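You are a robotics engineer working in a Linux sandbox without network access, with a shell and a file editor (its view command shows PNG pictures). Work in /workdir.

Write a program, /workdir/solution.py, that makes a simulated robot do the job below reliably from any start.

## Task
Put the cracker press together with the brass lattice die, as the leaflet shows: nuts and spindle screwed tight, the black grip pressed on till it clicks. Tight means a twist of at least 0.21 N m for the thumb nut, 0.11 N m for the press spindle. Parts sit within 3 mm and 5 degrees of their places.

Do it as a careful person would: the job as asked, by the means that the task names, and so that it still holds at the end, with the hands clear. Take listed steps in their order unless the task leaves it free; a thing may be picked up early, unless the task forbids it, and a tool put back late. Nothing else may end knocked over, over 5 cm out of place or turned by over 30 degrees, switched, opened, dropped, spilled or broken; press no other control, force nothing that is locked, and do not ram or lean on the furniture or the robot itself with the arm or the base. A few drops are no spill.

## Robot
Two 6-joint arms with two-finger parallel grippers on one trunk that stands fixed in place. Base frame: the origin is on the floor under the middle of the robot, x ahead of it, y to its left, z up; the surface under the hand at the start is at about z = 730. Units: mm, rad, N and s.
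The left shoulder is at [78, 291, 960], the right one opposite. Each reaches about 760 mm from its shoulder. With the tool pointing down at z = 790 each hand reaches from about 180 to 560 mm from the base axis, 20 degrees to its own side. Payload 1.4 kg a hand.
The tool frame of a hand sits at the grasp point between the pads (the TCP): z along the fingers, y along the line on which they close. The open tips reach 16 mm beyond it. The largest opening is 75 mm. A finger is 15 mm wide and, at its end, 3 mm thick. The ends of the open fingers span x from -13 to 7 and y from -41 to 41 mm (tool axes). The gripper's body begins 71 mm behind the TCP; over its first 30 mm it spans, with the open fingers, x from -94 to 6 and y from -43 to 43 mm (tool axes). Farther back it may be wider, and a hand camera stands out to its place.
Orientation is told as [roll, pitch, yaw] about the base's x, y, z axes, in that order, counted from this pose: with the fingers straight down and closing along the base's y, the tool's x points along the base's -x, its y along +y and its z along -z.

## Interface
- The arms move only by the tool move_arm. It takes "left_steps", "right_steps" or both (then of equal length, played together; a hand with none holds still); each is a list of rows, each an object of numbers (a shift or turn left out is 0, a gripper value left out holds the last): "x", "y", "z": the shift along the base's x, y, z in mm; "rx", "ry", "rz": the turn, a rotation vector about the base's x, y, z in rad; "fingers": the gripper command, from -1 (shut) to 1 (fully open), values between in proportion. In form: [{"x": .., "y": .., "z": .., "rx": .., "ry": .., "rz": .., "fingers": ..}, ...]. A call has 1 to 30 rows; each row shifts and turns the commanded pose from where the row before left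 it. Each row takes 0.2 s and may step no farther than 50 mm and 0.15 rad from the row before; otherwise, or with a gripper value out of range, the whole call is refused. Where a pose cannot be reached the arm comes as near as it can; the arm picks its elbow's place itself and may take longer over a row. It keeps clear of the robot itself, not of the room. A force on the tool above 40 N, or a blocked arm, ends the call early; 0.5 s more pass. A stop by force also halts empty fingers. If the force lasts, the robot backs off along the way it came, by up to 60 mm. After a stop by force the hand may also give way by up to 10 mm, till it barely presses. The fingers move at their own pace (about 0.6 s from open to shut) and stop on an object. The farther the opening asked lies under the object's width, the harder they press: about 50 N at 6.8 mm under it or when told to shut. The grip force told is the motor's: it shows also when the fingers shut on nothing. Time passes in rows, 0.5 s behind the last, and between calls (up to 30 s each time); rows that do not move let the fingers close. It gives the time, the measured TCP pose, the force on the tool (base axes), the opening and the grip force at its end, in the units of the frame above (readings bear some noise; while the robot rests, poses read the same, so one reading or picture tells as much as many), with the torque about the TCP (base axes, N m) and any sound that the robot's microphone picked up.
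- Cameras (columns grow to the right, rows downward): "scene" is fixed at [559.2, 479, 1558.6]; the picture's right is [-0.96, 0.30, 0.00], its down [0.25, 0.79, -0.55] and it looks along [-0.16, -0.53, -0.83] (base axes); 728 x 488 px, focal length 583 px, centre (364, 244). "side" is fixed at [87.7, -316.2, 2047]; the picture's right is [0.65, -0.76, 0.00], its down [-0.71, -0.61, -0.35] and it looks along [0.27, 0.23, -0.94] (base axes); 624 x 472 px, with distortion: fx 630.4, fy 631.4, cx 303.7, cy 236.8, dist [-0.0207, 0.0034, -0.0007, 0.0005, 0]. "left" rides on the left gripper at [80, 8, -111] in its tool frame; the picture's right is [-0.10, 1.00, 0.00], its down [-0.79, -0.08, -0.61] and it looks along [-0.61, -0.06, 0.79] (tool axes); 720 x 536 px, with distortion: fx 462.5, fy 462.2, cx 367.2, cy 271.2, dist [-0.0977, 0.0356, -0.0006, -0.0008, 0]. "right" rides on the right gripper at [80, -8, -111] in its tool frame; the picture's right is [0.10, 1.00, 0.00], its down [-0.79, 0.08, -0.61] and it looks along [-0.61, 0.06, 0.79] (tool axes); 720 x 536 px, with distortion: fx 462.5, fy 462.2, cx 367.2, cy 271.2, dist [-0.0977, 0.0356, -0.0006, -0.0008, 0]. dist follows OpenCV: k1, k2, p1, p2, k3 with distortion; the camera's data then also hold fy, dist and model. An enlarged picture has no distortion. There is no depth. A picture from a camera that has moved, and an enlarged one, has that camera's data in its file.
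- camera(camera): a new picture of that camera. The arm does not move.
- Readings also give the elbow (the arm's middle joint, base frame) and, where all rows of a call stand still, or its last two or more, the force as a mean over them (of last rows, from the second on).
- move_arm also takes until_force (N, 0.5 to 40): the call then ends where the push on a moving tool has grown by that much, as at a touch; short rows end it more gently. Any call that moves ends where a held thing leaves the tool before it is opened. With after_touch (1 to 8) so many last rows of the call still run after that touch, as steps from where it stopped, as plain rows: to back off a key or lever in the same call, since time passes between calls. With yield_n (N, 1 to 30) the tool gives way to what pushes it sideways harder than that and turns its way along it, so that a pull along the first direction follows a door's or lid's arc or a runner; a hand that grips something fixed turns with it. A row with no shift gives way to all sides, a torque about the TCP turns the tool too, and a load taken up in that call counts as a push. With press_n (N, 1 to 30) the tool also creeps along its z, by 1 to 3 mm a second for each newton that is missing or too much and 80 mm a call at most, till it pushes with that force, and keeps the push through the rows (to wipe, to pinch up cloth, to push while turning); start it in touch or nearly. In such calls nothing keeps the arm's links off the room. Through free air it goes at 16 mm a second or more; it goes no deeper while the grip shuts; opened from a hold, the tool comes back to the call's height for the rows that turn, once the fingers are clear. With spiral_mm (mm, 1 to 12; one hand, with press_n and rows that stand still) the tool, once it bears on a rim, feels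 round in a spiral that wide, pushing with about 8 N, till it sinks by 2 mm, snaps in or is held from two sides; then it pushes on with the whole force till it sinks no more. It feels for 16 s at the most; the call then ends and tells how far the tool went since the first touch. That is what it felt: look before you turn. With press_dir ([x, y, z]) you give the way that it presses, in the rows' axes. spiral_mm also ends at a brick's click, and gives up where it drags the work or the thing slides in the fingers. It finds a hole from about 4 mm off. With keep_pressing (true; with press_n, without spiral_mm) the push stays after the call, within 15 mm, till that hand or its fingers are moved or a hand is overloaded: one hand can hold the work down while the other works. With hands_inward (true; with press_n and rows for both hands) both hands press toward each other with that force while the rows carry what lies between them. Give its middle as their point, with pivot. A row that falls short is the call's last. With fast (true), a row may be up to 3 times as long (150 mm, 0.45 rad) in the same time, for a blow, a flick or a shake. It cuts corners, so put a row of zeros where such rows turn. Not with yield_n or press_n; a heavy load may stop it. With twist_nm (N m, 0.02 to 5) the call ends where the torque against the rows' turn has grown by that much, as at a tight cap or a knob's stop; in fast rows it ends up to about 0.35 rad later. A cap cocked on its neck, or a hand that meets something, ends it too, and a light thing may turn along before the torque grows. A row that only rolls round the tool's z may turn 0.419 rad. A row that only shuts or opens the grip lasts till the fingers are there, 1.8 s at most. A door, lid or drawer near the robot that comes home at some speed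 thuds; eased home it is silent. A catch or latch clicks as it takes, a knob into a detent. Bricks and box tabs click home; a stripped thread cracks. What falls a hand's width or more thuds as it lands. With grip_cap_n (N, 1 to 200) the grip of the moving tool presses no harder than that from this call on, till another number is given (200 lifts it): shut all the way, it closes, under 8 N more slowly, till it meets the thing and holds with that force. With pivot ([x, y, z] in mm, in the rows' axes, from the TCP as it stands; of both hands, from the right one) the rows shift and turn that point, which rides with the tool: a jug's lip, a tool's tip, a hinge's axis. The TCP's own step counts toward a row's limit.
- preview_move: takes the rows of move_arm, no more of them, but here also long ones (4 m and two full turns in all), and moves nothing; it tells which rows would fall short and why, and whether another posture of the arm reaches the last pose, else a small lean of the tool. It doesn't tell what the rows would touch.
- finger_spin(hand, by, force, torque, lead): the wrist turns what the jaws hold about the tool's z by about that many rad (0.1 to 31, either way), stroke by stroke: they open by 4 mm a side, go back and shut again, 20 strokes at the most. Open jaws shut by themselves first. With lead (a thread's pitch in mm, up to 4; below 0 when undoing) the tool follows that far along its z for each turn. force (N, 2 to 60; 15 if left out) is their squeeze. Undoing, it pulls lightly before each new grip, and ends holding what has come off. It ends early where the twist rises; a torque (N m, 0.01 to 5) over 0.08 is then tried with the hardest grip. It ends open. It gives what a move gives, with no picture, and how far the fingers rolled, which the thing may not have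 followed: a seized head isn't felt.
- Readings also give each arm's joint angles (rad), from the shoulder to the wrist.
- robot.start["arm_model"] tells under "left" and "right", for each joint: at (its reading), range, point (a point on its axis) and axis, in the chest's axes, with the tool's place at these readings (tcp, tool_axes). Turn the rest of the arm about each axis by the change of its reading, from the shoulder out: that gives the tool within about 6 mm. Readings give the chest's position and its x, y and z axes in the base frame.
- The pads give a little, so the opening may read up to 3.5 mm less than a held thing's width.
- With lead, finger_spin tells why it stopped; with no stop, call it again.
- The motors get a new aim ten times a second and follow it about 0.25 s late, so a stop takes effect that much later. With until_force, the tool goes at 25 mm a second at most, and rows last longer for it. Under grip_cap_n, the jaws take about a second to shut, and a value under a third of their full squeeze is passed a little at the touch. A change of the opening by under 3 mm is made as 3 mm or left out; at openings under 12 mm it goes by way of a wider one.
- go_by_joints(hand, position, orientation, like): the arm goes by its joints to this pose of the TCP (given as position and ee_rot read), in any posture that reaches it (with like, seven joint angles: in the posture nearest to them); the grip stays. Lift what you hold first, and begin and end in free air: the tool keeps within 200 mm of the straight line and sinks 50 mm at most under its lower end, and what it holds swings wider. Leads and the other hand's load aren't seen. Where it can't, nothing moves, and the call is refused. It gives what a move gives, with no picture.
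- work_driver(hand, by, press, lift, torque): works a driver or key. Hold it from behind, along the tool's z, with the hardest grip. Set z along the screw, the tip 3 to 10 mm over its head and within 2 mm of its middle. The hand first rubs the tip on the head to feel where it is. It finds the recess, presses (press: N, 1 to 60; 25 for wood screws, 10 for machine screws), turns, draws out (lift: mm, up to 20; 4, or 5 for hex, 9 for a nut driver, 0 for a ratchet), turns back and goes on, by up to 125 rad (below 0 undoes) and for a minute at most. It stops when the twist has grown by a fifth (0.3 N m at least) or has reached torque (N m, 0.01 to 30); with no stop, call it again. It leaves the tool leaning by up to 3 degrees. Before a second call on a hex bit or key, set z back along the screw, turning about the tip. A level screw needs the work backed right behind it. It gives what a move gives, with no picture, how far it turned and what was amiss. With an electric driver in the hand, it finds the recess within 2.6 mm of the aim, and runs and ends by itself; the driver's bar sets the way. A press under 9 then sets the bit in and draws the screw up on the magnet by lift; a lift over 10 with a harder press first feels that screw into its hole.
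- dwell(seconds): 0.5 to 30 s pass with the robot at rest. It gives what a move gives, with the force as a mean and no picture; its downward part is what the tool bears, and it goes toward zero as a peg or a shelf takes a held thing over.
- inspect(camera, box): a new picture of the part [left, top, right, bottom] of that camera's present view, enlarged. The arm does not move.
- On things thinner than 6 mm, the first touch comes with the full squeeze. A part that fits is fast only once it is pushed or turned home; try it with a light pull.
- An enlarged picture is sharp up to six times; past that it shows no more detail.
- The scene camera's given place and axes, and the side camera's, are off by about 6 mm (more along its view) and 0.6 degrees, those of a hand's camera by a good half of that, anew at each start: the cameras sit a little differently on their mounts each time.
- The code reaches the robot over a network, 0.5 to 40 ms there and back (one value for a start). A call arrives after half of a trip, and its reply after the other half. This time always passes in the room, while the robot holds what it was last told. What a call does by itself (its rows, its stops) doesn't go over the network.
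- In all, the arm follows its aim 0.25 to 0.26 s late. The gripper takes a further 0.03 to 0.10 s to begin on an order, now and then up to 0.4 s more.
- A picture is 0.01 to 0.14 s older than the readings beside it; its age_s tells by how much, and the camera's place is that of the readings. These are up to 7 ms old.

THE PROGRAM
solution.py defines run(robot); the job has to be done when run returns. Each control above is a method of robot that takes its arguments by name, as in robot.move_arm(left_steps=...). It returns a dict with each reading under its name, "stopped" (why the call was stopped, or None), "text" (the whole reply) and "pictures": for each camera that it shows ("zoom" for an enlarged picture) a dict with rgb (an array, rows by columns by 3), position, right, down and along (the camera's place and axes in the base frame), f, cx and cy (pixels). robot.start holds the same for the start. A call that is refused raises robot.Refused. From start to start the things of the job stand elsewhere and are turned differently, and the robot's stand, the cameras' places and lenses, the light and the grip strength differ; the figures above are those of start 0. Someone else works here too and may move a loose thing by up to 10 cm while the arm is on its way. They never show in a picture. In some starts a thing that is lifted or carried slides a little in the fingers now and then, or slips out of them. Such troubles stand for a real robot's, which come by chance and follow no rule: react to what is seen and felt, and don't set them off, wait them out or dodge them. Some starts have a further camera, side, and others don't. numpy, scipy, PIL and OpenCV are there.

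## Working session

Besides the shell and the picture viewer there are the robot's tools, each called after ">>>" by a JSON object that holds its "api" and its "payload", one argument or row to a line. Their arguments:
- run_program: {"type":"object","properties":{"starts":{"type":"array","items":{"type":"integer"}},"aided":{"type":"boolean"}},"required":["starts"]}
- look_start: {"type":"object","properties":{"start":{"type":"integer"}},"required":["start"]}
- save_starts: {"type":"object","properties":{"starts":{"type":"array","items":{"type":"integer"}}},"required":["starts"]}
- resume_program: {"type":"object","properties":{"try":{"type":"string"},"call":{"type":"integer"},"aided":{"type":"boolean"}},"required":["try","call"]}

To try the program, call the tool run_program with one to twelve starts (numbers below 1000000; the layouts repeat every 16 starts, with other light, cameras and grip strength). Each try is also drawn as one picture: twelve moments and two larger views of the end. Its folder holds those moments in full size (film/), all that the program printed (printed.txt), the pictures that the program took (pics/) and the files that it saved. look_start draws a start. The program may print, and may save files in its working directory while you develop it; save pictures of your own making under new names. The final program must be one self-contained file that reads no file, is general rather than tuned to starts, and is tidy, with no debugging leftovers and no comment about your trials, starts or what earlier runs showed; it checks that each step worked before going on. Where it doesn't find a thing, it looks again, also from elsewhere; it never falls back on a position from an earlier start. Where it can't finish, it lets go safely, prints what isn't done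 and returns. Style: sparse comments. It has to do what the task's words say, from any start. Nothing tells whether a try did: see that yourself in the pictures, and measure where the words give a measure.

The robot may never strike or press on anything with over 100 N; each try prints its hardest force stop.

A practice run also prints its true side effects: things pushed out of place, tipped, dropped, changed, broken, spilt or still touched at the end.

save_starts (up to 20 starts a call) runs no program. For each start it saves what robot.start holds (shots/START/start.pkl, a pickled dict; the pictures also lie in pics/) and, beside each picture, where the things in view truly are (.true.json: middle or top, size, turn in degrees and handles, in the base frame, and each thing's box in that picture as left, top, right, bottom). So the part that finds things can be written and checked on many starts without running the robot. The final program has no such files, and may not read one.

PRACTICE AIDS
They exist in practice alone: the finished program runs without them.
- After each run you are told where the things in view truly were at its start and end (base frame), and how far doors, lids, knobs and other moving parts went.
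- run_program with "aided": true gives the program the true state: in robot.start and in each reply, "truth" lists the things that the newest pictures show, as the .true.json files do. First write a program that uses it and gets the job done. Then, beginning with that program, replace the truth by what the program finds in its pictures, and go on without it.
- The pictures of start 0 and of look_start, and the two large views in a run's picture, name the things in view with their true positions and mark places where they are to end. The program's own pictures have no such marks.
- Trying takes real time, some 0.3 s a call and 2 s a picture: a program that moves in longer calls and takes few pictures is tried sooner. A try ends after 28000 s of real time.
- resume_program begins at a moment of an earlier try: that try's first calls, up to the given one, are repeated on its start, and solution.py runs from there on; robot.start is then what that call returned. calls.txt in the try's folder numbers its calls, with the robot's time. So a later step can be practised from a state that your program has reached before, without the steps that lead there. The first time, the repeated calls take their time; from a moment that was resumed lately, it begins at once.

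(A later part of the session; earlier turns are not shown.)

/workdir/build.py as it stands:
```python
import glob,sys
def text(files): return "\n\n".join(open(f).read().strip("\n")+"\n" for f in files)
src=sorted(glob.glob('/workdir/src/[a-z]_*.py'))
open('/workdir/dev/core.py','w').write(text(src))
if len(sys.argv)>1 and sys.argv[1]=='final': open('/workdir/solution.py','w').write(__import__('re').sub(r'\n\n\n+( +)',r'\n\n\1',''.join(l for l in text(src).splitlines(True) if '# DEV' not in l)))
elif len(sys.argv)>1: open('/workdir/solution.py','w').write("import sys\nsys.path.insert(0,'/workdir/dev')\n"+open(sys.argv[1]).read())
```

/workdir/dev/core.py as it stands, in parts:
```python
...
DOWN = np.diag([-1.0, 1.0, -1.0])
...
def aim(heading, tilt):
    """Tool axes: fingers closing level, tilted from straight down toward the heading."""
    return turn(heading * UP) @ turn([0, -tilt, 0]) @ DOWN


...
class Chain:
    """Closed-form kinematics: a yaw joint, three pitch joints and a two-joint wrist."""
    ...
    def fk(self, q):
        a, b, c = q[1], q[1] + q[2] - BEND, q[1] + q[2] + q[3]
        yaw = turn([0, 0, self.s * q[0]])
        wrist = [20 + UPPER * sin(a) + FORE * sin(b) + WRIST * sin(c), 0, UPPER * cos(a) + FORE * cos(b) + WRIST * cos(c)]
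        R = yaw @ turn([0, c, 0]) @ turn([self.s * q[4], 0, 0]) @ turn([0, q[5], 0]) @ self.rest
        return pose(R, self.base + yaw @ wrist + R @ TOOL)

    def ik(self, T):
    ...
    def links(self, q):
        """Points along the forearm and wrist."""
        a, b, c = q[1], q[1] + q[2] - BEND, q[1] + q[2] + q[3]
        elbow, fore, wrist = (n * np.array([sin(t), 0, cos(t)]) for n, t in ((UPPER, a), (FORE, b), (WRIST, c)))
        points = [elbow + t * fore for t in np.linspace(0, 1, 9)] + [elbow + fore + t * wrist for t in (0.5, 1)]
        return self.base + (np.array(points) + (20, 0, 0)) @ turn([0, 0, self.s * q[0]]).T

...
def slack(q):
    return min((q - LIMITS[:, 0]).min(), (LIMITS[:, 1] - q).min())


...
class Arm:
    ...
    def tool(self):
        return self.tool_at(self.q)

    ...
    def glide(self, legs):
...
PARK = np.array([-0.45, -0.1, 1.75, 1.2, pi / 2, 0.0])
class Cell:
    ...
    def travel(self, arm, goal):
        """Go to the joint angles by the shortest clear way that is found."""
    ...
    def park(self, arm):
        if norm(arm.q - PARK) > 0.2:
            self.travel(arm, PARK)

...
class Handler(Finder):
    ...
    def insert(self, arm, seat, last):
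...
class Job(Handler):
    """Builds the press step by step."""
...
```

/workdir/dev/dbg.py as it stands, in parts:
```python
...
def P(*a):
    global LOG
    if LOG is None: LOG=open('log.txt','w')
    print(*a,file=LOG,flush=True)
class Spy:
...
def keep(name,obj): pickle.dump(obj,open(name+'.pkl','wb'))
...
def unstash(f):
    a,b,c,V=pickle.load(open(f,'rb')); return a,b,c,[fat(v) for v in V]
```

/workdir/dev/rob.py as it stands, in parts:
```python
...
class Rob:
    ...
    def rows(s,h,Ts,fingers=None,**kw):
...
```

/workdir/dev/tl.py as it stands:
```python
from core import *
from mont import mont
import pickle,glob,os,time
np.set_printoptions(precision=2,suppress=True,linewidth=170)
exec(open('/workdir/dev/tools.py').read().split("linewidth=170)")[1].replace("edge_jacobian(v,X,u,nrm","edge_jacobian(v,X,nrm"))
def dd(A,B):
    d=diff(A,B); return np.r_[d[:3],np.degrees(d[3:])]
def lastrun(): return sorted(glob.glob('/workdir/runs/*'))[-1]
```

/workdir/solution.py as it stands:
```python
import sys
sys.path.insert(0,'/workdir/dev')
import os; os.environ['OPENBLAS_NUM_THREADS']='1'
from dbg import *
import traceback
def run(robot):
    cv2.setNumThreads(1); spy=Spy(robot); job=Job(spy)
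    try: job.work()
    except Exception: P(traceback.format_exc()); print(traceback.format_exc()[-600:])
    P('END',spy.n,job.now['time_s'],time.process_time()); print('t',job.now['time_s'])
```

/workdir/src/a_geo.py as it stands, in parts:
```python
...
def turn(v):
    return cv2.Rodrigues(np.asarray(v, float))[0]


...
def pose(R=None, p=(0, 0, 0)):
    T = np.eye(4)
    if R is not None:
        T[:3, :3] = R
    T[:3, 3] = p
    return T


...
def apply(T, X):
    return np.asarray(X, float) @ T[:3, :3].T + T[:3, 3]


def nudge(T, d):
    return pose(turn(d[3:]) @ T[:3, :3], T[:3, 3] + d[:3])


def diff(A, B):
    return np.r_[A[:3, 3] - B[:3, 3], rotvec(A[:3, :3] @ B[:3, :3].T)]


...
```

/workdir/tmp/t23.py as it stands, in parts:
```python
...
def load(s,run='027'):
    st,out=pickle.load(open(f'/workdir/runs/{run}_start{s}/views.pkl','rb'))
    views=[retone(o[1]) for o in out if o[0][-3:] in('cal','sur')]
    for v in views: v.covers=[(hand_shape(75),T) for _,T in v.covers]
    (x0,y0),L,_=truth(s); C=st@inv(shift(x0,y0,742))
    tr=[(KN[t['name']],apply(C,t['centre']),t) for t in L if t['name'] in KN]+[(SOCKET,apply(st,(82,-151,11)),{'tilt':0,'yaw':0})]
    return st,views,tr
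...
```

```bash
cd /workdir/runs/029_start46 && cut -c1-250 log.txt | sed -n '/===== 12/,$p'
```

```text
===== 12 tighten the thumb nuts
CHECKPOINT 12 515 t 913.1
sweep left 33 57.00000000000001
  gauge thumb nut 0.52 0.47 [ 0.23 -0.2   1.09] count 0.21 [('yoke', 925.0, 0), (938.0, 150.0, 0), (938.0, 108.0, 0)]
    stroke 15 False 27.9 27.9 48.5 [ 0.   -0.11  0.09] [ 2.84  0.91 -1.49 -0.03 -0.15  0.29] []
  gauge thumb nut 0.71 0.46 [ 0.22 -0.28  0.24] count 0.0 [('yoke', 925.0, 0), (938.0, 87.0, 0), (938.0, 108.0, 0)]
    stroke 15 False 28.8 28.8 47.5 [-0.02  0.01  0.08] [ 3.16  0.86  0.22  0.13 -0.61 -0.04] []
  gauge thumb nut 0.68 0.56 [ 0.09 -0.17 -0.06] count -0.21 [('yoke', 925.0, 0), (938.0, 27.0, 0), (938.0, 108.0, 0)]
    stroke 15 False 28.6 28.4 49.0 [-0.21 -0.02  0.09] [ 4.57  0.23 -0.29 -0.03 -0.52  0.42] []
  gauge thumb nut 0.63 0.54 [ 0.14 -0.31 -0.51] count -0.42 [('yoke', 925.0, 0), (938.0, -31.0, 0), (938.0, 108.0, 0)]
   STOP 537 move_arm stopped in row 16 (left hand): the torque grew by the amount asked; the commanded pose is now the measured one
    stroke 7 True 27.9 27.9 47.7 [ 0.03 -0.14  0.  ] [ 3.66  1.31 -0.55  0.49 -0.89 -0.73] []
  gauge thumb nut 0.74 0.54 [ 0.27 -0.28 -0.1 ] count -0.51 [('yoke', 925.0, 0), (938.0, -60.0, 0), (938.0, 108.0, 0)]
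tightened 60.0 3.6400000000000006
sweep right 33 57.00000000000001
  gauge thumb nut 0.67 0.63 [0.25 0.12 0.03] count 0.21 [('yoke', 925.0, 0), (938.0, -60.0, 0), (938.0, 108.0, 0)]
    stroke 15 False 28.3 28.1 49.0 [0.2  0.05 0.15] [ 1.81  1.82 -1.57  0.05  0.83  0.  ] []
  gauge thumb nut 0.62 0.61 [ 0.39  0.26 -0.01] count 0.0 [('yoke', 925.0, 0), (938.0, -59.0, 0), (938.0, 46.0, 0)]
   STOP 554 move_arm stopped in row 17 (right hand): the torque grew by the amount asked; the commanded pose is now the measured one
    stroke 8 True 29.0 29.0 48.5 [ 0.15 -0.01  0.03] [ 0.93  2.58 -0.48  0.55  0.38  0.97] []
  gauge thumb nut 0.61 0.56 [-0.14 -0.06 -0.13] count -0.11 [('yoke', 925.0, 0), (938.0, -59.0, 0), (938.0, 16.0, 0)]
tightened -60.0 1.61
sweep left 33 57.00000000000001
  gauge thumb nut 0.6 0.46 [ 0.24 -0.08  0.43] count -0.51 [('yoke', 925.0, 0), (938.0, -59.0, 0), (938.0, 16.0, 0)]
    stroke 15 False 28.6 28.6 47.3 [-0.08 -0.09  0.23] [ 2.12  0.79 -1.77 -0.04  0.25  1.85] []
  gauge thumb nut 0.74 0.51 [ 0.13 -0.22 -0.27] count -0.72 [('yoke', 925.0, 0), (938.0, -118.0, 0), (938.0, 17.0, 0)]
   STOP 570 move_arm stopped in row 8 (left hand): the torque grew by the amount asked; the commanded pose is now the measured one
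    stroke 3 True 28.8 27.7 41.9 [-0.03 -0.19 -0.15] [ 2.81  1.47  2.12  0.06 -0.76  0.57] []
  gauge thumb nut 0.7 0.42 [ 0.11 -0.2  -0.25] count -0.76 [('yoke', 925.0, 0), (938.0, -118.0, 0), (938.0, 18.0, 0)]
tightened 60.0 1.26
sweep right 33 57.00000000000001
  gauge thumb nut 0.6 0.53 [ 0.34  0.15 -0.21] count -0.11 [('yoke', 925.0, 0), (938.0, -118.0, 0), (938.0, 18.0, 0)]
    stroke 15 False 29.0 28.1 45.1 [0.13 0.11 0.31] [ 1.38  1.95 -1.   -0.23 -0.23  1.37] []
  gauge thumb nut 0.57 0.57 [ 0.38  0.21 -0.41] count -0.32 [('yoke', 925.0, 0), (938.0, -116.0, 0), (938.0, -27.0, 0)]
   STOP 587 move_arm stopped in row 2 (right hand): the torque grew by the amount asked; the commanded pose is now the measured one
    stroke 0 True 29.0 29.0 49.1 [ 0.18  0.   -0.07] [ 0.19  3.27  0.89 -0.09 -0.49  0.21] []
  gauge thumb nut 0.61 0.52 [ 0.44  0.17 -0.45] count -0.32 [('yoke', 925.0, 0), (938.0, -116.0, 0), (938.0, -27.0, 0)]
tightened -60.0 1.05
===== 13 start the spindle
CHECKPOINT 13 591 t 1099.0
examine spindle 0.52 [70, -294, 14, 90] gone []
plan spindle right 7.0 [45. 45.]
  seen spindle 0.6 [-0.23 -0.49 -0.96  0.02  0.16 -0.89]
  at [-0.45 -1.31 -0.76 -0.1   0.21  0.12]
  seen spindle 0.55 [-0.68  0.34 -0.89  0.03  0.15 -1.08]
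  at [ 0.02  0.8   0.42  0.1  -0.07  0.08]
  gap spindle 27.0 56.0
  load spindle 0.69 0.69 0 [-1.07  0.67  0.46  0.29  0.57  0.29] 27.0
  load spindle 0.58 0.58 0.6 [-1.06 -0.63 -0.45 -0.37  0.6  -0.35] 27.0
  load spindle 0.55 0.55 0.66 [-0.35  0.08  0.8  -0.04 -0.4  -0.04] 27.0
    err [-0.29  0.79 15.99  0.41  0.19  0.1 ] [-2.9 -3.7 -1.8]
  load spindle 0.59 0.59 0.73 [-0.43  0.46  0.68 -0.2   0.08 -0.19] 27.0
    err [ 0.31 -0.11 11.77 -0.16 -0.27  0.38] [ 0.1 -2.5 -0.3]
  seated spindle 0.51 [ 0.47 -0.65  0.1   0.87  0.27 -0.  ]
===== 14 run the spindle down
CHECKPOINT 14 627 t 1148.2
sweep right 33 50.00000000000001
  gauge spindle 0.6 0.69 [ 0.15  0.27 11.3 ] count 9.3 [('yoke', 925.0, 0), (938.0, -116.0, 0), (938.0, -27.0, 0), ('sp', 948.0, 175.0, 0)]
    stroke 32 False 27.7 27.5 8.9 [-0.02 -0.03  0.06] [ 0.34 -0.32 -0.66 -0.07  0.15  0.08] []
    stroke 32 False 27.4 27.4 15.8 [-0.03  0.02  0.11] [ 0.84 -0.59  0.14 -0.15 -0.22  0.51] []
    stroke 32 False 27.7 27.5 13.9 [0.05 0.05 0.06] [ 1.55 -0.97  1.38 -0.08 -0.55  0.11] []
  gauge spindle 0.56 0.58 [0.12 0.13 8.98] count 7.43 [('yoke', 925.0, 0), (938.0, -116.0, 0), (938.0, -27.0, 0), ('sp', 946.0, 149.0, 0)]
    stroke 32 False 27.5 27.4 13.9 [-0.08  0.05  0.1 ] [ 1.06 -0.57  1.56 -0.35 -0.59  0.37] []
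    stroke 32 False 27.4 27.4 14.7 [0.   0.02 0.14] [ 1.29 -0.56  2.27 -0.58 -0.63  0.05] []
    stroke 32 False 27.7 27.4 10.2 [0.08 0.08 0.14] [ 1.56 -0.47  2.48 -0.02 -0.67 -0.04] []
  gauge spindle 0.61 0.43 [0.12 0.19 7.27] count 5.56 [('yoke', 925.0, 0), (938.0, -116.0, 0), (938.0, -27.0, 0), ('sp', 945.0, 122.0, 0)]
    stroke 32 False 27.5 27.4 13.7 [-0.02 -0.04  0.11] [ 1.66 -0.84  2.48 -0.09 -0.65 -0.23] []
    stroke 32 False 27.7 27.5 11.2 [-0.01  0.    0.07] [-0.02 -0.19  2.68 -0.12 -0.48  0.14] []
    stroke 32 False 27.4 27.2 15.2 [-0.02  0.03  0.09] [ 2.17 -0.95  3.25 -0.37 -0.63 -0.24] []
  gauge spindle 0.57 0.64 [ 0.14 -0.02  5.88] count 3.69 [('yoke', 925.0, 0), (938.0, -116.0, 0), (938.0, -27.0, 0), ('sp', 943.0, 96.0, 0)]
    stroke 32 False 27.4 27.2 13.1 [-0.02  0.04  0.1 ] [ 2.02 -1.04  4.33 -0.4  -1.21 -0.25] []
    stroke 32 False 27.7 27.7 8.1 [-0.02  0.08  0.08] [ 1.91 -0.85  1.35 -0.2  -1.07 -0.36] []
    stroke 32 False 27.5 27.5 14.6 [-0.12  0.02  0.1 ] [ 2.31 -0.94  3.44 -0.28 -1.14 -0.23] []
  gauge spindle 0.56 0.51 [0.33 0.06 3.85] count 1.81 [('yoke', 925.0, 0), (938.0, -116.0, 0), (938.0, -27.0, 0), ('sp', 941.0, 69.0, 0)]
    stroke 32 False 27.4 27.2 13.8 [-0.04  0.01  0.12] [ 2.64 -0.93  3.86 -0.44 -1.23 -0.63] []
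    stroke 32 False 27.5 27.4 13.2 [-0.03  0.08  0.13] [ 1.51 -0.67  3.02 -0.07 -0.93 -0.22] []
    stroke 13 False 27.7 27.9 8.0 [ 0.03 -0.08  0.01] [ 1.11  2.85  2.45  0.47 -1.02 -0.12] []
  gauge spindle 0.55 0.5 [-0.12  0.03  1.46] count 0.31 [('yoke', 925.0, 0), (938.0, -116.0, 0), (938.0, -26.0, 0), ('sp', 939.0, 116.0, 0)]
  gauge spindle 0.6 0.51 [0.25 0.04 2.59] count 0.31 [('yoke', 925.0, 0), (938.0, -116.0, 0), (938.0, -26.0, 0), ('sp', 939.0, 116.0, 0)]
===== 15 tighten the spindle
CHECKPOINT 15 699 t 1323.2
sweep right 33 50.00000000000001
  gauge spindle 0.64 0.67 [ 0.1  -0.13  1.87] count 0.31 [('yoke', 925.0, 0), (938.0, -116.0, 0), (938.0, -26.0, 0), ('sp', 939.0, 116.0, 0)]
    stroke 15 False 27.2 27.2 25.7 [-0.03  0.09  0.  ] [ 0.57  1.85 -0.32  0.51 -0.39 -0.44] []
  gauge spindle 0.54 0.49 [0.11 0.21 1.86] count 0.02 [('yoke', 925.0, 0), (938.0, -116.0, 0), (938.0, -26.0, 0), ('sp', 939.0, 55.0, 0)]
    stroke 15 False 27.2 27.2 26.4 [0.   0.   0.08] [ 0.93  1.59  4.66  0.37 -0.61  0.08] []
  gauge spindle 0.63 0.5 [0.28 0.11 1.8 ] count -0.27 [('yoke', 925.0, 0), (938.0, -116.0, 0), (938.0, -26.0, 0), ('sp', 939.0, -6.0, 0)]
    stroke 15 False 27.2 27.2 27.2 [0.02 0.22 0.09] [ 0.51  1.82  3.48  0.41 -0.65 -0.64] []
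  gauge spindle 0.6 0.52 [0.24 0.02 1.05] count -0.57 [('yoke', 925.0, 0), (938.0, -116.0, 0), (938.0, -26.0, 0), ('sp', 939.0, -67.0, 0)]
    stroke 15 False 27.2 27.2 25.8 [-0.04  0.22  0.07] [ 0.12  1.13  2.18  0.48 -0.59 -0.79] []
  gauge spindle 0.65 0.51 [0.31 0.15 1.33] count -0.86 [('yoke', 925.0, 0), (938.0, -116.0, 0), (938.0, -26.0, 0), ('sp', 938.0, -128.0, 0)]
   STOP 725 move_arm stopped in row 30 (right hand): the torque grew by the amount asked; the commanded pose is now the measured one
    stroke 14 True 27.4 27.4 26.5 [ 0.17 -0.04 -0.02] [ 1.09  1.67  0.46  0.28 -0.33 -1.54] []
  gauge spindle 0.58 0.52 [0.2  0.02 0.7 ] count -1.13 [('yoke', 925.0, 0), (938.0, -116.0, 0), (938.0, -26.0, 0), ('sp', 938.0, 174.0, 0)]
===== 16 put the grip on
CHECKPOINT 16 729 t 1409.7
examine grip 0.83 [18, -218, 15, 0] gone []
plan grip right 0.5 [35. 35.]
  seen grip 0.63 [ 0.24  1.52 -1.56 -0.08  0.3   0.04]
  at [-0.75  0.67 -0.84 -0.06  0.16  0.28]
  seen grip 0.64 [ 0.35 -0.02 -0.23 -0.09  0.01 -0.3 ]
  at [ 0.7   0.34  0.83  0.08 -0.02  0.18]
  gap grip 53.1 56.0
   STOP 746 move_arm stopped in row 5 (right hand): the held thing left the tool; the commanded pose is now the measured one
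TROUBLE stopped in row 5 (right hand): the held thing left the tool; the commanded pose is now the measured one 746 1430.5
survey [('ar die', 0.79, -135, 241, 17, 0), ('grip', 0.9, 14, -216, 15, 0), ('socket', 0.7, 80, -150, 11, 0)]
examine grip 0.9 [16, -216, 15, 0] gone []
plan grip right 0.6 [35. 35.]
  seen grip 0.67 [-0.4  -0.21 -1.54 -0.09  0.29  1.73]
  at [ 0.5   0.01  0.12  0.17 -0.   -0.04]
  seen grip 0.67 [-0.03  0.52 -0.35 -0.07  0.01  0.32]
  at [ 0.53 -0.56  0.46  0.25 -0.01 -0.04]
  gap grip 52.7 55.7
  load grip 0.7 0.7 0 [-0.76  1.19  0.84  0.19 -0.1  -0.05] 52.7
  load grip 0.78 0.78 0.58 [-0.43  0.1   0.25 -0.01 -0.13  0.01] 52.7
  load grip 0.76 0.76 0.54 [ 0.21 -0.38  0.28 -0.01 -0.02  0.  ] 52.7
    err [ 0.11  0.4  12.61  0.14 -0.39 -0.06] [2.1 0.8 2.2]
  load grip 0.76 0.76 0.63 [-0.29  0.07 -0.51  0.12 -0.04  0.01] 52.7
    err [ 1.    1.22  4.34 -0.15 -0.14  0.1 ] [-1.6 -2.3 -2.2]
  load grip 0.68 0.68 0.6 [ 0.28 -0.07 -0.11 -0.    0.13  0.04] 52.7
    err [ 1.1   1.23 -1.06 -0.12 -0.3  -0.1 ] [3.  1.2 3.8]
  seated grip 0.58 [ 0.69  1.03 -1.08 -0.32  0.28 -5.8 ]
===== 17 press the grip home
CHECKPOINT 17 788 t 1488.6
  seen grip 0.55 [ 1.02  1.38 -0.59 -0.04  0.1  -3.35]
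  at [-0.03 -0.51 -0.67 -0.26  0.16 -0.15]
  seen grip 0.69 [ 1.16 -1.46 -0.71 -0.06  0.13 -2.14]
  at [-1.36 -0.62 -2.71 -0.13  0.53 -0.19]
  gap grip 52.7 55.9
  press 8 [-4.6 -2.5  2.8] [-1.64  0.64 -3.13 -0.28  0.63  0.13] []
  press 12 [1.6 2.3 9.7] [-2.42 -1.22 -4.94 -0.1   1.2   0.08] []
  press 16 [-3.9 -0.7 11.4] [-2.95 -1.35 -6.52 -0.36  1.57  0.16] []
   STOP 803 move_arm stopped in row 3 (right hand): the arm was blocked; the commanded pose is now the measured one
TROUBLE stopped in row 3 (right hand): the arm was blocked; the commanded pose is now the measured one 803 1503.5
  load grip 0.72 0.72 0 [-0.8   1.16 -0.91  0.33 -0.09 -0.2 ] 52.7
survey [('ar die', 0.78, -135, 240, 17, 0), ('grip', 0.82, -151, 2, 15, 0), ('socket', 0.75, 80, -150, 11, 0)]
Traceback (most recent call last):
  File "solution.py", line 8, in run
    try: job.work()
         ~~~~~~~~^^
  File "/workdir/dev/core.py", line 1805, in work
    self.attempt(step)
    ~~~~~~~~~~~~^^^^^^
  File "/workdir/dev/core.py", line 1792, in attempt
    return step()
  File "/workdir/dev/core.py", line 1741, in click
    seat, thing = self.seat(GRIP), self.screw_at(GRIP, 0)
                                   ~~~~~~~~~~~~~^^^^^^^^^
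  File "/workdir/dev/core.py", line 1640, in screw_at
    return min((t for t in self.fixed if t.kind is kind), key=lambda t: norm(t.T[:3, 3] - self.seat(kind, y)[:3, 3]))
ValueError: min() iterable argument is empty

END 829 1546.2 92.445430345
```

```bash
cd /workdir && cat > tmp/t38.py <<'E'
import sys; sys.path.insert(0,'/workdir/dev')
from dbg import *
np.set_printoptions(precision=2,suppress=True,linewidth=160)
st,fx,lo,V=unstash('runs/029_start39/s0324_survey.pkl')
for v in V: print(v.q,round(slack(v.q),2),round(v.anchored,2),v.tool[:3,3].round())
E
python3 tmp/t38.py; sed -n 288,326p runs/029_start39/calls.txt | tr '\n' ';'; cat runs/029_start46/printed.txt | head -30; grep -h -i -E "slip|crack|twist" runs/02[0-6]*/log.txt | head
```

```text
[0.98 1.23 0.34 0.58 1.91 0.23] -0.14 0.0 [ 483. -255.  961.]
[0.86 0.66 1.34 0.19 2.13 0.39] 0.81 0.66 [ 502. -108.  969.]
[0.73 1.08 0.73 0.14 2.13 0.26] 0.25 0.38 [ 634. -109.  974.]
[0.76 1.35 0.34 0.21 2.08 0.21] -0.14 0.24 [ 637. -154.  946.]
[0.36 0.26 1.74 1.03 1.55 0.13] 0.45 0.75 [ 370. -184.  928.]
[-0.12  0.3   1.69  1.05  1.55  0.1 ] 0.43 0.8 [ 397. -332.  927.]
[-0.07  0.64  1.22  0.98  1.55  0.11] 0.5 0.71 [ 529. -325.  916.]
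[ 0.17  0.88  0.72  1.27  1.47 -0.19] 0.21 0.73 [ 558. -215.  938.]
[0.87 1.11 0.32 1.18 2.51 0.88] -0.16 0.18 [519. -69. 988.]
[0.64 0.82 0.8  1.16 2.58 1.14] 0.32 0.0 [ 547.   81. 1000.]
[0.63 1.08 0.33 1.35 2.6  1.11] -0.15 0.0 [574.  75. 999.]
[0.82 0.58 1.26 0.29 2.49 0.55] 0.45 0.0 [ 532.  -35. 1045.]
[1.14 0.66 1.05 0.91 2.56 0.99] 0.38 0.73 [ 381. -127. 1014.]
[0.5  0.37 1.34 1.32 2.48 1.38] 0.16 0.0 [ 451.  200. 1022.]
[0.37 0.56 1.25 0.59 2.43 0.72] 0.51 0.0 [ 594.  202. 1019.]
[ 1.05  0.99  1.   -0.18  2.92  0.4 ] 0.02 0.63 [ 499. -148.  999.]
[ 0.32  0.27  1.71  1.06  1.5  -0.52] 0.42 0.76 [ 389. -209.  930.]
[-0.15  0.31  1.67  1.07  1.5  -0.54] 0.41 0.65 [ 401. -360.  927.]
[-0.16  0.76  1.02  1.14  1.39 -0.58] 0.34 0.82 [ 539. -370.  918.]
[ 0.05  0.76  1.1   0.93  1.25 -0.61] 0.55 0.75 [ 574. -250.  898.]
[ 0.54  0.42  1.52  1.11  1.5  -0.51] 0.37 0.73 [ 396. -126.  928.]
[-0.45  0.45  1.49  1.12  1.49 -0.55] 0.36 0.82 [ 398. -467.  926.]
[-0.35  0.92  0.73  1.22  1.45 -0.29] 0.25 0.0 [ 546. -464.  917.]
[ 0.13  0.77  0.9   1.14  1.23 -0.67] 0.34 0.75 [ 566. -208.  945.]
288 380.1 s camera;289 382.3 s move_arm;290 382.3 s camera;291 389.0 s move_arm;292 391.7 s move_arm;293 391.7 s camera;294 394.0 s move_arm;295 394.0 s camera;296 395.1 s move_arm;297 395.1 s camera;298 397.8 s move_arm;299 397.8 s camera;300 399.8 s move_arm;301 399.8 s camera;302 403.1 s move_arm;303 403.1 s camera;304 404.9 s move_arm;305 404.9 s camera;306 409.7 s move_arm;307 409.8 s camera;308 415.0 s move_arm;309 418.6 s move_arm;310 418.6 s camera;311 420.6 s move_arm;312 420.7 s camera;313 422.6 s move_arm;314 422.6 s camera;315 424.5 s move_arm;316 424.5 s camera;317 427.6 s move_arm;318 427.6 s camera;319 431.1 s move_arm;320 431.1 s camera;321 433.1 s move_arm;322 433.2 s camera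;323 436.0 s move_arm;324 436.0 s camera;325 445.1 s move_arm;326 447.5 s move_arm;, in run
    try: job.work()
         ~~~~~~~~^^
  File "/workdir/dev/core.py", line 1805, in work
    self.attempt(step)
    ~~~~~~~~~~~~^^^^^^
  File "/workdir/dev/core.py", line 1792, in attempt
    return step()
  File "/workdir/dev/core.py", line 1741, in click
    seat, thing = self.seat(GRIP), self.screw_at(GRIP, 0)
                                   ~~~~~~~~~~~~~^^^^^^^^^
  File "/workdir/dev/core.py", line 1640, in screw_at
    return min((t for t in self.fixed if t.kind is kind), key=lambda t: norm(t.T[:3, 3] - self.seat(kind, y)[:3, 3]))
ValueError: min() iterable argument is empty

t 1546.2
```

```bash
cd /workdir && sed -i 's/s0324/s0290/' tmp/t38.py && python3 tmp/t38.py; sed -n 108,121p runs/029_start39/log.txt | cut -c1-200; sed -n 248,276p runs/029_start39/calls.txt | tr '\n' ';'; grep -l "out of reach" -r runs/029_start39 | head
```

```text
[0.98 1.23 0.34 0.58 1.91 0.23] -0.14 0.0 [ 483. -255.  961.]
[0.86 0.66 1.34 0.19 2.13 0.39] 0.81 0.66 [ 502. -108.  969.]
[0.73 1.08 0.73 0.14 2.13 0.26] 0.25 0.38 [ 634. -109.  974.]
[0.76 1.35 0.34 0.21 2.08 0.21] -0.14 0.24 [ 637. -154.  946.]
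[0.36 0.26 1.74 1.03 1.55 0.13] 0.45 0.75 [ 370. -184.  928.]
[-0.12  0.3   1.69  1.05  1.55  0.1 ] 0.43 0.8 [ 397. -332.  927.]
[-0.07  0.64  1.22  0.98  1.55  0.11] 0.5 0.71 [ 529. -325.  916.]
[ 0.17  0.88  0.72  1.27  1.47 -0.19] 0.21 0.73 [ 558. -215.  938.]
    err [-0.3   1.23  1.92  0.   -0.61  0.15] [ 9.3  0.4 -0.6]
  seated yoke 0.91 [-0.76  0.23 -0.5   0.14  0.16  0.12]
===== 8 start a thumb nut
CHECKPOINT 08 245 t 323.6
examine thumb nut 0.7 [-86, -267, 7, 0] gone []
plan thumb nut right 0.8 [35. 35.]
  seen thumb nut 0.62 [-1.45  1.11  0.01  0.01 -0.01  0.  ]
  at [-0.87  0.01  0.12  0.2   0.11 -0.05]
  seen thumb nut 0.61 [ 1.21 -0.12  0.05 -0.02 -0.02  0.  ]
  at [-0.58  0.26  0.72  0.22 -0.12  0.01]
  gap thumb nut 28.5 51.3
  load thumb nut 0.78 0.78 0 [ 0.11  0.22  0.25  0.15  0.73 -0.1 ] 28.5
TROUBLE the thumb nut sits badly in the fingers 264 348.2
  load thumb nut 0.72 0.72 0 [ 0.21 -0.12  0.45  0.04  0.14 -0.03] 28.5
248 330.3 s camera;249 333.9 s move_arm;250 334.0 s camera;251 336.3 s move_arm;252 336.4 s camera;253 338.1 s move_arm;254 339.0 s move_arm;255 341.4 s move_arm;256 341.4 s camera;257 342.8 s move_arm;258 343.6 s move_arm;259 344.3 s move_arm;260 344.3 s camera;261 345.1 s move_arm;262 346.6 s move_arm;263 348.2 s move_arm;264 348.2 s camera;265 349.8 s move_arm;266 351.3 s move_arm;267 351.3 s camera;268 353.7 s move_arm;269 354.7 s move_arm;270 355.6 s move_arm;271 357.7 s move_arm;272 358.7 s move_arm;273 361.5 s move_arm;274 363.7 s move_arm;275 363.7 s camera;276 365.7 s move_arm;runs/029_start39/ck_09.pkl
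```

```bash
cd /workdir && cat > tmp/t38.py <<'E'
import sys; sys.path.insert(0,'/workdir/dev')
from dbg import *
np.set_printoptions(precision=2,suppress=True,linewidth=160)
for ck in ('07','08','09'):
    n,j,_=pickle.load(open(f'runs/029_start39/ck_{ck}.pkl','rb'))
    for a in j.arms: print(ck,a.side,'q',a.q,'goal',a.goal,'cmd',a.chain.ik(a.cmd),j.now[a.side+'_joint angles'])
print([k for k in j.now])
n,j,_=pickle.load(open(f'runs/029_start39/ck_08.pkl','rb'))
class R:
    n=0
    def move_arm(s,**k): 
        T=s.T
        for r in k['left_steps']:
            T=nudge(T,np.array([r.get(x,0) for x in 'x y z rx ry rz'.split()])); print(j.arms[0].chain.ik(T),T[:3,3].round())
        s.T=T; return {'stopped':None}
j.robot=R(); j.robot.T=j.arms[0].cmd
j.park(j.arms[0])
E
python3 tmp/t38.py; grep -n "plan yoke" runs/029_start39/log.txt
```

```text
07 left q [0.71 0.85 0.9  0.68 1.81 0.26] goal [0.71 0.85 0.9  0.68 1.81 0.26] cmd [0.71 0.85 0.89 0.68 1.81 0.27] [0.71, 0.852, 0.0, 0.902, 0.682, 1.81, 0.264]
07 right q [-0.46 -0.1   1.75  1.2   1.57 -0.  ] goal [-0.45 -0.1   1.75  1.2   1.57  0.  ] cmd [-0.45 -0.1   1.75  1.2   1.57 -0.  ] [-0.456, -0.098, 0.0, 1.754, 1.199, 1.573, -0.003]
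08 left q [1.01 0.53 1.7  0.   2.5  0.54] goal [1.01 0.54 1.69 0.   2.51 0.54] cmd [ 1.01  0.54  1.69 -0.    2.51  0.54] [1.009, 0.531, 0.0, 1.696, 0.002, 2.503, 0.536]
08 right q [ 0.29  0.88  0.65  1.34  0.87 -1.07] goal [ 0.28  0.9   0.63  1.35  0.87 -1.07] cmd [ 0.29  0.9   0.63  1.35  0.87 -1.07] [0.286, 0.881, 0.0, 0.656, 1.333, 0.873, -1.072]
09 left q [ 0.16 -0.51  2.    0.71  2.32  0.55] goal [-0.45 -0.1   1.75  1.2   1.57  0.  ] cmd [-0.45 -0.1   1.75  1.2   1.57 -0.  ] [0.164, -0.513, 0.0, 1.997, 0.712, 2.32, 0.552]
09 right q [0.54 0.67 0.93 0.88 1.57 0.14] goal [0.54 0.67 0.94 0.87 1.57 0.14] cmd [0.54 0.67 0.93 0.87 1.58 0.14] [0.545, 0.663, 0.0, 0.939, 0.873, 1.573, 0.138]
['stopped', 'text', 'time_s', 'left_position', 'left_ee_rot', 'left_wrist_force', 'left_torque', 'left_finger_gap', 'left_gripper_force', 'left_joint angles', 'left_elbow', 'right_position', 'right_ee_rot', 'right_wrist_force', 'right_torque', 'right_finger_gap', 'right_gripper_force', 'right_joint angles', 'right_elbow', 'chest position', 'chest axes', 'truth', 'arm_model', "right joints allow a turn about the tool's z of", "left joints allow a turn about the tool's z of", 'taken', 'left_mean force', 'right_mean force', 'left hand out of reach, approached as far as the arm can']
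[1.03 0.5  1.68 0.06 2.53 0.56] [426. -72. 952.]
[1.07 0.44 1.66 0.17 2.56 0.6 ] [405. -73. 977.]
[1.11 0.38 1.64 0.29 2.6  0.65] [ 385.  -71. 1002.]
[1.13 0.35 1.63 0.34 2.61 0.67] [ 376.  -69. 1013.]
[1.13 0.35 1.63 0.34 2.61 0.67] [ 376.  -69. 1013.]
[1.11 0.35 1.64 0.35 2.6  0.66] [ 381.  -63. 1012.]
[1.08 0.34 1.64 0.37 2.57 0.64] [ 391.  -49. 1010.]
[1.02 0.32 1.65 0.4  2.53 0.62] [ 404.  -27. 1008.]
[0.95 0.3  1.65 0.44 2.48 0.58] [ 420.    1. 1007.]
[0.86 0.28 1.66 0.49 2.43 0.55] [ 435.   37. 1006.]
[0.75 0.25 1.67 0.55 2.36 0.5 ] [ 448.   78. 1005.]
[0.64 0.21 1.68 0.61 2.28 0.46] [ 456.  123. 1005.]
[0.52 0.18 1.68 0.67 2.21 0.41] [ 458.  169. 1004.]
[0.4  0.14 1.69 0.74 2.13 0.35] [ 453.  216. 1004.]
[0.27 0.11 1.7  0.81 2.04 0.3 ] [ 442.  260. 1004.]
[0.15 0.07 1.71 0.87 1.96 0.25] [ 425.  299. 1005.]
[0.03 0.04 1.72 0.94 1.89 0.2 ] [ 405.  332. 1007.]
[-0.08  0.    1.73  1.    1.81  0.15] [ 383.  359. 1009.]
[-0.18 -0.03  1.73  1.06  1.74  0.11] [ 362.  380. 1011.]
[-0.27 -0.05  1.74  1.11  1.69  0.07] [ 342.  395. 1014.]
[-0.35 -0.07  1.75  1.15  1.64  0.04] [ 325.  406. 1016.]
[-0.41 -0.09  1.75  1.18  1.6   0.02] [ 312.  412. 1018.]
[-0.44 -0.1   1.75  1.2   1.58  0.  ] [ 304.  416. 1020.]
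[-0.45 -0.1   1.75  1.2   1.57 -0.  ] [ 301.  417. 1020.]
[-0.45 -0.1   1.75  1.2   1.57 -0.  ] [ 301.  417. 1020.]
95:plan yoke right 8.8 [40. 40.]
```

```bash
cd /workdir && cat > tmp/e3.py <<'E'
import os; os.environ['OPENBLAS_NUM_THREADS']='1'
from dbg import *
np.set_printoptions(precision=2,suppress=True,linewidth=160)
def rows_for(a,qs):
    T=a.cmd; rows=[]
    for q in qs:
        N=a.chain.fk(q); rows.append(dict(zip('x y z rx ry rz'.split(),map(float,diff(N,T))))); T=N
    return rows
def run(robot):
    n,j,_=pickle.load(open('/workdir/runs/029_start39/ck_08.pkl','rb'))
    goals=[a.goal.copy() for a in j.arms]
    j.robot=Spy(robot); j.now=dict(robot.start)
    for a in j.arms: a.cmd,a.goal,a.trim=a.read,a.q,np.zeros(6)
    L,R=j.arms
    for a in j.arms: j.park(a)
    j.travel(R,goals[1]); j.travel(L,goals[0])
    P([k for k in j.now if 'reach' in k],L.q,R.q)
    b=np.array([1.13,0.35,1.63,0.34,2.61,0.67])
    qs=[L.goal+(b-L.goal)*t for t in (.25,.5,.75,1)]+[b+(PARK-b)*t for t in np.linspace(.05,1,20)]
    r=robot.preview_move(left_steps=rows_for(L,qs)); P({k:v for k,v in r.items() if k!='text'}); P(r['text'])
    r=robot.preview_move(left_steps=rows_for(L,[PARK])); P(r['text'])
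    j.park(L); P(j.now['text']); P(L.q,L.goal)
    j.park(R)
    for a in j.arms:
        T=a.chain.fk(PARK); r=robot.go_by_joints(hand=a.side,position=list(map(float,T[:3,3])),orientation=list(map(float,Rotation.from_matrix(T[:3,:3]@DOWN).as_euler('xyz')))); j.now.update(r); P(r['text'][:300],a.q); a.cmd,a.goal=T,PARK
    rng=np.random.default_rng(0); out=[]
    for i in range(150):
        q=rng.uniform([0,-.6,.5,-1.4,.3,-1.9],[1.6,1.3,2.9,1.4,2.9,1.9]); T=L.chain.fk(q)
        if T[2,3]<780 or T[2,2]>.3: continue
        t=robot.preview_move(left_steps=rows_for(L,[PARK+(q-PARK)*t for t in np.linspace(.1,1,10)]))['text']; out.append((q,t))
    keep('prev',out)
E
python3 build.py tmp/e3.py
```

```text
(no output)
```

>>> {"api": "run_program", "payload": {
  "starts": [39]
}}

```text
start 39: the program ran to its end; ended at 26 s after 103 calls; force stops 0; side effects: none; picture: runs/030_start39/film.png
truly, at the start (base frame, mm): lattice die middle [495.0, 165.0, 759.0], turned -90.0 degrees; sealing ring middle [366.0, -212.0, 746.0], turned -155.0 degrees; press barrel middle [615.0, 75.0, 782.0], turned -90.0 degrees; piston middle [515.0, 75.0, 767.0], turned -90.0 degrees; barrel collar middle [601.0, 200.0, 749.0], turned 28.0 degrees; press yoke middle [362.0, -68.0, 748.0], turned 79.0 degrees; thumb nut middle [451.0, -342.0, 749.0], turned -108.0 degrees; thumb nut middle [383.0, -390.0, 743.0], turned -172.0 degrees; press spindle middle [523.0, -264.0, 756.0], turned -131.0 degrees; hand grip middle [519.0, -342.0, 757.0], turned -63.0 degrees; press stand middle [535.0, -75.0, 847.0], turned -90.0 degrees; star die middle [400.0, 165.0, 759.0], turned -90.0 degrees
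truly, at the end (base frame, mm): lattice die middle [495.0, 165.0, 759.0], turned -90.0 degrees; sealing ring middle [366.0, -212.0, 746.0], turned -155.0 degrees; press barrel middle [615.0, 75.0, 782.0], turned -90.0 degrees; piston middle [515.0, 75.0, 767.0], turned -90.0 degrees; barrel collar middle [601.0, 200.0, 749.0], turned 28.0 degrees; press yoke middle [362.0, -68.0, 748.0], turned 79.0 degrees; thumb nut middle [451.0, -342.0, 749.0], turned -108.0 degrees; thumb nut middle [383.0, -390.0, 743.0], turned -172.0 degrees; press spindle middle [523.0, -264.0, 756.0], turned -131.0 degrees; hand grip middle [519.0, -342.0, 757.0], turned -63.0 degrees; star die middle [400.0, 165.0, 759.0], turned -90.0 degrees; orange t-shirt middle [610.0, -528.0, 752.0], its own corners (two of the hem, then the upper outer ends) [[633.0, -579.0, 733.0], [604.0, -524.0, 732.0], [672.0, -496.0, 731.0], [495.0, -572.0, 731.0]], the middle of its top edge [575.0, -483.0, 732.0], 22% lying open
```

```bash
cd /workdir && cut -c1-700 runs/030_start39/log.txt; python3 - <<'E'
import pickle,numpy as np,sys,re,collections
sys.path.insert(0,'/workdir/dev')
np.set_printoptions(precision=2,suppress=True)
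o=pickle.load(open('/workdir/runs/030_start39/prev.pkl','rb'))
print(len(o),collections.Counter(re.sub(r'[\d.]+','#',t)[:200] for q,t in o).most_common(6))
E
```

```text
['left hand out of reach, approached as far as the arm can'] [1.1  0.35 1.64 0.35 2.58 0.64] [ 0.29  0.89  0.64  1.34  0.87 -1.07]
{'stopped': None, 'left hand would fall short': 'row 1 (row 1: the arm would meet the other arm; short by 28.0 mm and 0.017 rad; another posture of the arm reaches the last pose)', 'pictures': {}}
left hand would fall short: row 1 (row 1: the arm would meet the other arm; short by 28.0 mm and 0.017 rad; another posture of the arm reaches the last pose)
every row is in reach
time_s: 15.5
left_position: [385.7, -57.2, 1010.5]
left_ee_rot: [0.11, -1.192, -0.066]
left_wrist_force: [0.1, 2.0, -0.7]
left_torque: [0.02, 0.04, -0.06]
left_finger_gap: 74.9
left_gripper_force: 0.1
left_joint angles: [1.098, 0.347, 0.0, 1.641, 0.351, 2.585, 0.642]
left_elbow: [110.2, 202.1, 1208.0]
left hand out of reach, approached as far as the arm can: row 1 (row 1: the arm would meet the other arm; short by 21.0 mm and 0.017 rad)
right_position: [524.2, -82.5, 972.8]
right_ee_rot: [0.091, -0.735, 1.415]
right_wrist_force: [-2.1, -0.3, -2.5]
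right_torque: [-0.05, 0.03, -0.01]
right_finger_gap: 74.9
right_gripper_force: 0.1
right_joint angles: [0.286, 0.885, 0.0, 0.648, 1.339, 0.873, -1.065]
right_elbow: [275.1, -237.2, 1127.0]
left joints allow a turn about the tool's z of: [0.0, -1.396]
chest position: [0.0, 0.0, 959.9]
chest axes: [[1.0, 0.0, 0.0], [0.0, 1.0, 0.0], [0.0, 0.0, 1.0]]
[1.1  0.35 1.64 0.35 2.58 0.64] [-0.45 -0.1   1.75  1.2   1.57  0.  ]
time_s: 22.2
left_position: [304.6, 418.8, 1019.4]
left_ee_rot: [0.005, -0.297, 0.451]
left_wrist_force: [1.3, -0.4, -0.2]
left_torque: [0.07, -0.07, 0.07]
left_finger_gap: 74.9
left_gripper_force: 0.0
left_joint angles: [-0.449, -0.096, 0.0, 1.751, 1.19, 1.576, 0.002]
left_elbow: [54.9, 298.0, 1223 [-0.45 -0.1   1.75  1.19  1.58  0.  ]
time_s: 23.0
left_position: [303.5, 417.9, 1019.2]
left_ee_rot: [0.003, -0.291, 0.45]
left_wrist_force: [0.8, 0.8, 1.5]
left_torque: [0.02, -0.01, -0.01]
left_finger_gap: 74.9
left_gripper_force: 0.0
left_joint angles: [-0.449, -0.096, 0.0, 1.751, 1.196, 1.574, 0.002]
left_elbow: [54.9, 298.0, 1223. [-0.45 -0.1   1.75  1.2   1.57  0.  ]
93 [('every row is in reach', 65), ("left hand would fall short: row #, # (row #: the arm would meet the robot's body; short by # mm and # rad; no clear posture reaches the last pose from here)", 7), ("left hand would fall short: row #, #, #, # (row #: the arm would meet the robot's body; short by # mm and # rad; no clear posture reaches the last pose from here)", 5), ("left hand would fall short: row # (row #: the arm would meet the robot's body; short by # mm and # rad; no clear posture reaches the last pose from here)", 4), ("left hand would fall short: row #, #, # (row #: the arm would meet the robot's body; short by # mm and # rad; no clear posture reaches the last pose from here)", 4), ("left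 hand would fall short: row #, #, #, #, # (row #: the arm would meet the robot's body; short by # mm and # rad; no clear posture reaches the last pose from here)", 3)]
```

```bash
cd /workdir && cat > tmp/e3.py <<'E'
import os; os.environ['OPENBLAS_NUM_THREADS']='1'
from dbg import *
def rows_for(T,Ts):
    rows=[]
    for N in Ts:
        rows.append(dict(zip('x y z rx ry rz'.split(),map(float,diff(N,T))))); T=N
    return rows
def run(robot):
    j=Job(Spy(robot)); L,R=j.arms
    for a in j.arms: a.glide([(PARK,40)])
    rng=np.random.default_rng(int(abs(robot.start['left_position'][0])*10)); out=[]
    def draw(a,lo,hi):
        while 1:
            T=pose(aim(rng.uniform(-1.6,1.6),rng.uniform(0,1.4)),rng.uniform(lo,hi)); q=a.chain.ik(T)
            if slack(q)>.03: return q
    def path(a,q): return [a.chain.fk(PARK+(q-PARK)*t) for t in np.linspace(.2,1,5)]
    for i in range(250):
        q=draw(L,(170,-200,780),(380,200,1100))
        out.append((q,None,robot.preview_move(left_steps=rows_for(L.cmd,path(L,q)))['text']))
    for i in range(350):
        q,r=draw(L,(300,-150,850),(550,200,1050)),draw(R,(450,-150,900),(560,50,1000))
        A,B=path(L,q),path(R,r)
        out.append((q,r,robot.preview_move(left_steps=rows_for(L.cmd,[L.cmd]*5+A),right_steps=rows_for(R.cmd,B+[B[-1]]*5))['text']))
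    keep('prev',out)
E
python3 build.py tmp/e3.py
```

```text
(no output)
```

>>> {"api": "run_program", "payload": {
  "starts": [39]
}}

```text
start 39: the program ran to its end; ended at 27 s after 602 calls; force stops 0; side effects: none; picture: runs/031_start39/film.png
truly, at the start (base frame, mm): lattice die middle [495.0, 165.0, 759.0], turned -90.0 degrees; sealing ring middle [366.0, -212.0, 746.0], turned -155.0 degrees; press barrel middle [615.0, 75.0, 782.0], turned -90.0 degrees; piston middle [515.0, 75.0, 767.0], turned -90.0 degrees; barrel collar middle [601.0, 200.0, 749.0], turned 28.0 degrees; press yoke middle [362.0, -68.0, 748.0], turned 79.0 degrees; thumb nut middle [451.0, -342.0, 749.0], turned -108.0 degrees; thumb nut middle [383.0, -390.0, 743.0], turned -172.0 degrees; press spindle middle [523.0, -264.0, 756.0], turned -131.0 degrees; hand grip middle [519.0, -342.0, 757.0], turned -63.0 degrees; press stand middle [535.0, -75.0, 847.0], turned -90.0 degrees; star die middle [400.0, 165.0, 759.0], turned -90.0 degrees
truly, at the end (base frame, mm): lattice die middle [495.0, 165.0, 759.0], turned -90.0 degrees; sealing ring middle [366.0, -212.0, 746.0], turned -155.0 degrees; press barrel middle [615.0, 75.0, 782.0], turned -90.0 degrees; piston middle [515.0, 75.0, 767.0], turned -90.0 degrees; barrel collar middle [601.0, 200.0, 749.0], turned 28.0 degrees; press yoke middle [362.0, -68.0, 748.0], turned 79.0 degrees; thumb nut middle [451.0, -342.0, 749.0], turned -108.0 degrees; thumb nut middle [383.0, -390.0, 743.0], turned -172.0 degrees; press spindle middle [523.0, -264.0, 756.0], turned -131.0 degrees; hand grip middle [519.0, -342.0, 757.0], turned -63.0 degrees; star die middle [400.0, 165.0, 759.0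], turned -90.0 degrees; orange t-shirt middle [610.0, -528.0, 752.0], its own corners (two of the hem, then the upper outer ends) [[633.0, -579.0, 733.0], [604.0, -524.0, 732.0], [672.0, -496.0, 731.0], [495.0, -572.0, 731.0]], the middle of its top edge [575.0, -483.0, 732.0], 22% lying open
```

```bash
cd /workdir && cat > tmp/t39.py <<'E'
import sys,re,collections; sys.path.insert(0,'/workdir/dev')
from dbg import *
np.set_printoptions(precision=2,suppress=True,linewidth=160)
o=pickle.load(open('runs/031_start39/prev.pkl','rb'))
print(collections.Counter((r is None,*re.findall(r'(left|right) hand would fall short: row [\d, ]+\(row \d+: ([^;]+);',t)) for q,r,t in o).most_common(12))
L,R=Chain('left',(0,0,960)),Chain('right',(0,0,960))
def pts(c,q):
    T=c.fk(q); l=c.links(q); sh=c.base+turn([0,0,c.s*q[0]])@[20,0,0]
    return dict(up=np.linspace(sh,l[0],12),fore=l[:9],wr=l[8:],hand=apply(T,np.linspace((-44,0,-166),(-44,0,-70),6)),fing=apply(T,np.linspace((-44,0,-70),(0,0,10),6)),cam=apply(T,[(80,0,-111)]))
B=[(pts(L,q),'body' in t) for q,r,t in o if r is None]
for k in B[0][0]:
    d=np.array([norm(p[k][:,:2],axis=1).min() for p,b in B]); y=np.array([b for p,b in B]); print(k,'bad max',np.sort(d[y])[-4:],'good min',np.sort(d[~y])[:4])
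d=np.array([norm(np.vstack([p[k] for k in ('fore','wr','hand','fing','cam')])[:,:2],axis=1).min() for p,b in B]); print(np.sort(d[y])[-10:],np.sort(d[~y])[:10])
A=[(pts(L,q),pts(R,r),'other arm' in t) for q,r,t in o if r is not None and 'body' not in t]
y=np.array([a[2] for a in A]); print(y.sum(),len(y))
def D(a,b,ka,kb): return norm(np.vstack([a[k] for k in ka])[:,None]-np.vstack([b[k] for k in kb])[None],axis=2).min()
for ks in (('up','fore','wr','hand'),('up','fore','wr','hand','fing'),('up','fore','wr','hand','fing','cam')):
    d=np.array([D(a,b,ks,ks) for a,b,_ in A]); print(ks,np.sort(d[y])[-12:],np.sort(d[~y])[:8])
print([ (round(D(a,b,ks,ks)),min((round(D(a,b,[i],[j])),i,j) for i in ks for j in ks)[1:]) for a,b,t in A if t and D(a,b,ks,ks)>110])
E
python3 tmp/t39.py
```

```text
[((False,), 255), ((True,), 222), ((False, ('left', 'the arm would meet the other arm')), 93), ((True, ('left', "the arm would meet the robot's body")), 28), ((False, ('left', "the arm would meet the robot's body")), 2)]
up bad max [288.76 289.38 291.61 299.51] good min [145.6  151.96 159.99 174.86]
fore bad max [213.92 265.1  282.76 286.5 ] good min [52.46 79.91 82.15 88.49]
wr bad max [251.8  266.53 290.34 295.69] good min [ 64.52  79.91 100.97 109.15]
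hand bad max [261.06 285.63 295.94 302.51] good min [ 80.22 109.21 110.52 122.21]
fing bad max [264.44 278.46 341.5  354.99] good min [152.51 169.98 172.34 180.34]
cam bad max [224.02 231.9  243.53 254.03] good min [ 96.    98.44  99.14 107.24]
[162.71 170.7  170.96 172.49 173.27 175.   189.15 193.84 224.02 254.03] [ 52.46  79.91  82.15  88.49  98.44 107.24 113.78 116.3  117.09 123.64]
93 348
('up', 'fore', 'wr', 'hand') [115.6  115.81 124.84 124.85 133.36 135.91 138.15 142.38 147.67 154.88 155.77 167.09] [59.2  68.74 71.21 71.51 77.59 88.64 89.87 91.52]
('up', 'fore', 'wr', 'hand', 'fing') [111.36 111.61 112.95 115.6  124.84 124.85 133.36 135.91 136.91 138.15 150.77 155.77] [19.57 23.01 23.77 31.07 32.31 34.62 41.34 47.47]
('up', 'fore', 'wr', 'hand', 'fing', 'cam') [ 97.51  97.93 101.82 102.42 103.08 103.94 109.64 116.99 119.16 130.07 135.91 150.77] [15.12 15.44 19.57 23.01 23.77 31.07 32.31 34.62]
[(117, ('fing', 'cam')), (130, ('hand', 'cam')), (119, ('fing', 'cam')), (136, ('wr', 'hand')), (151, ('hand', 'fing'))]
```

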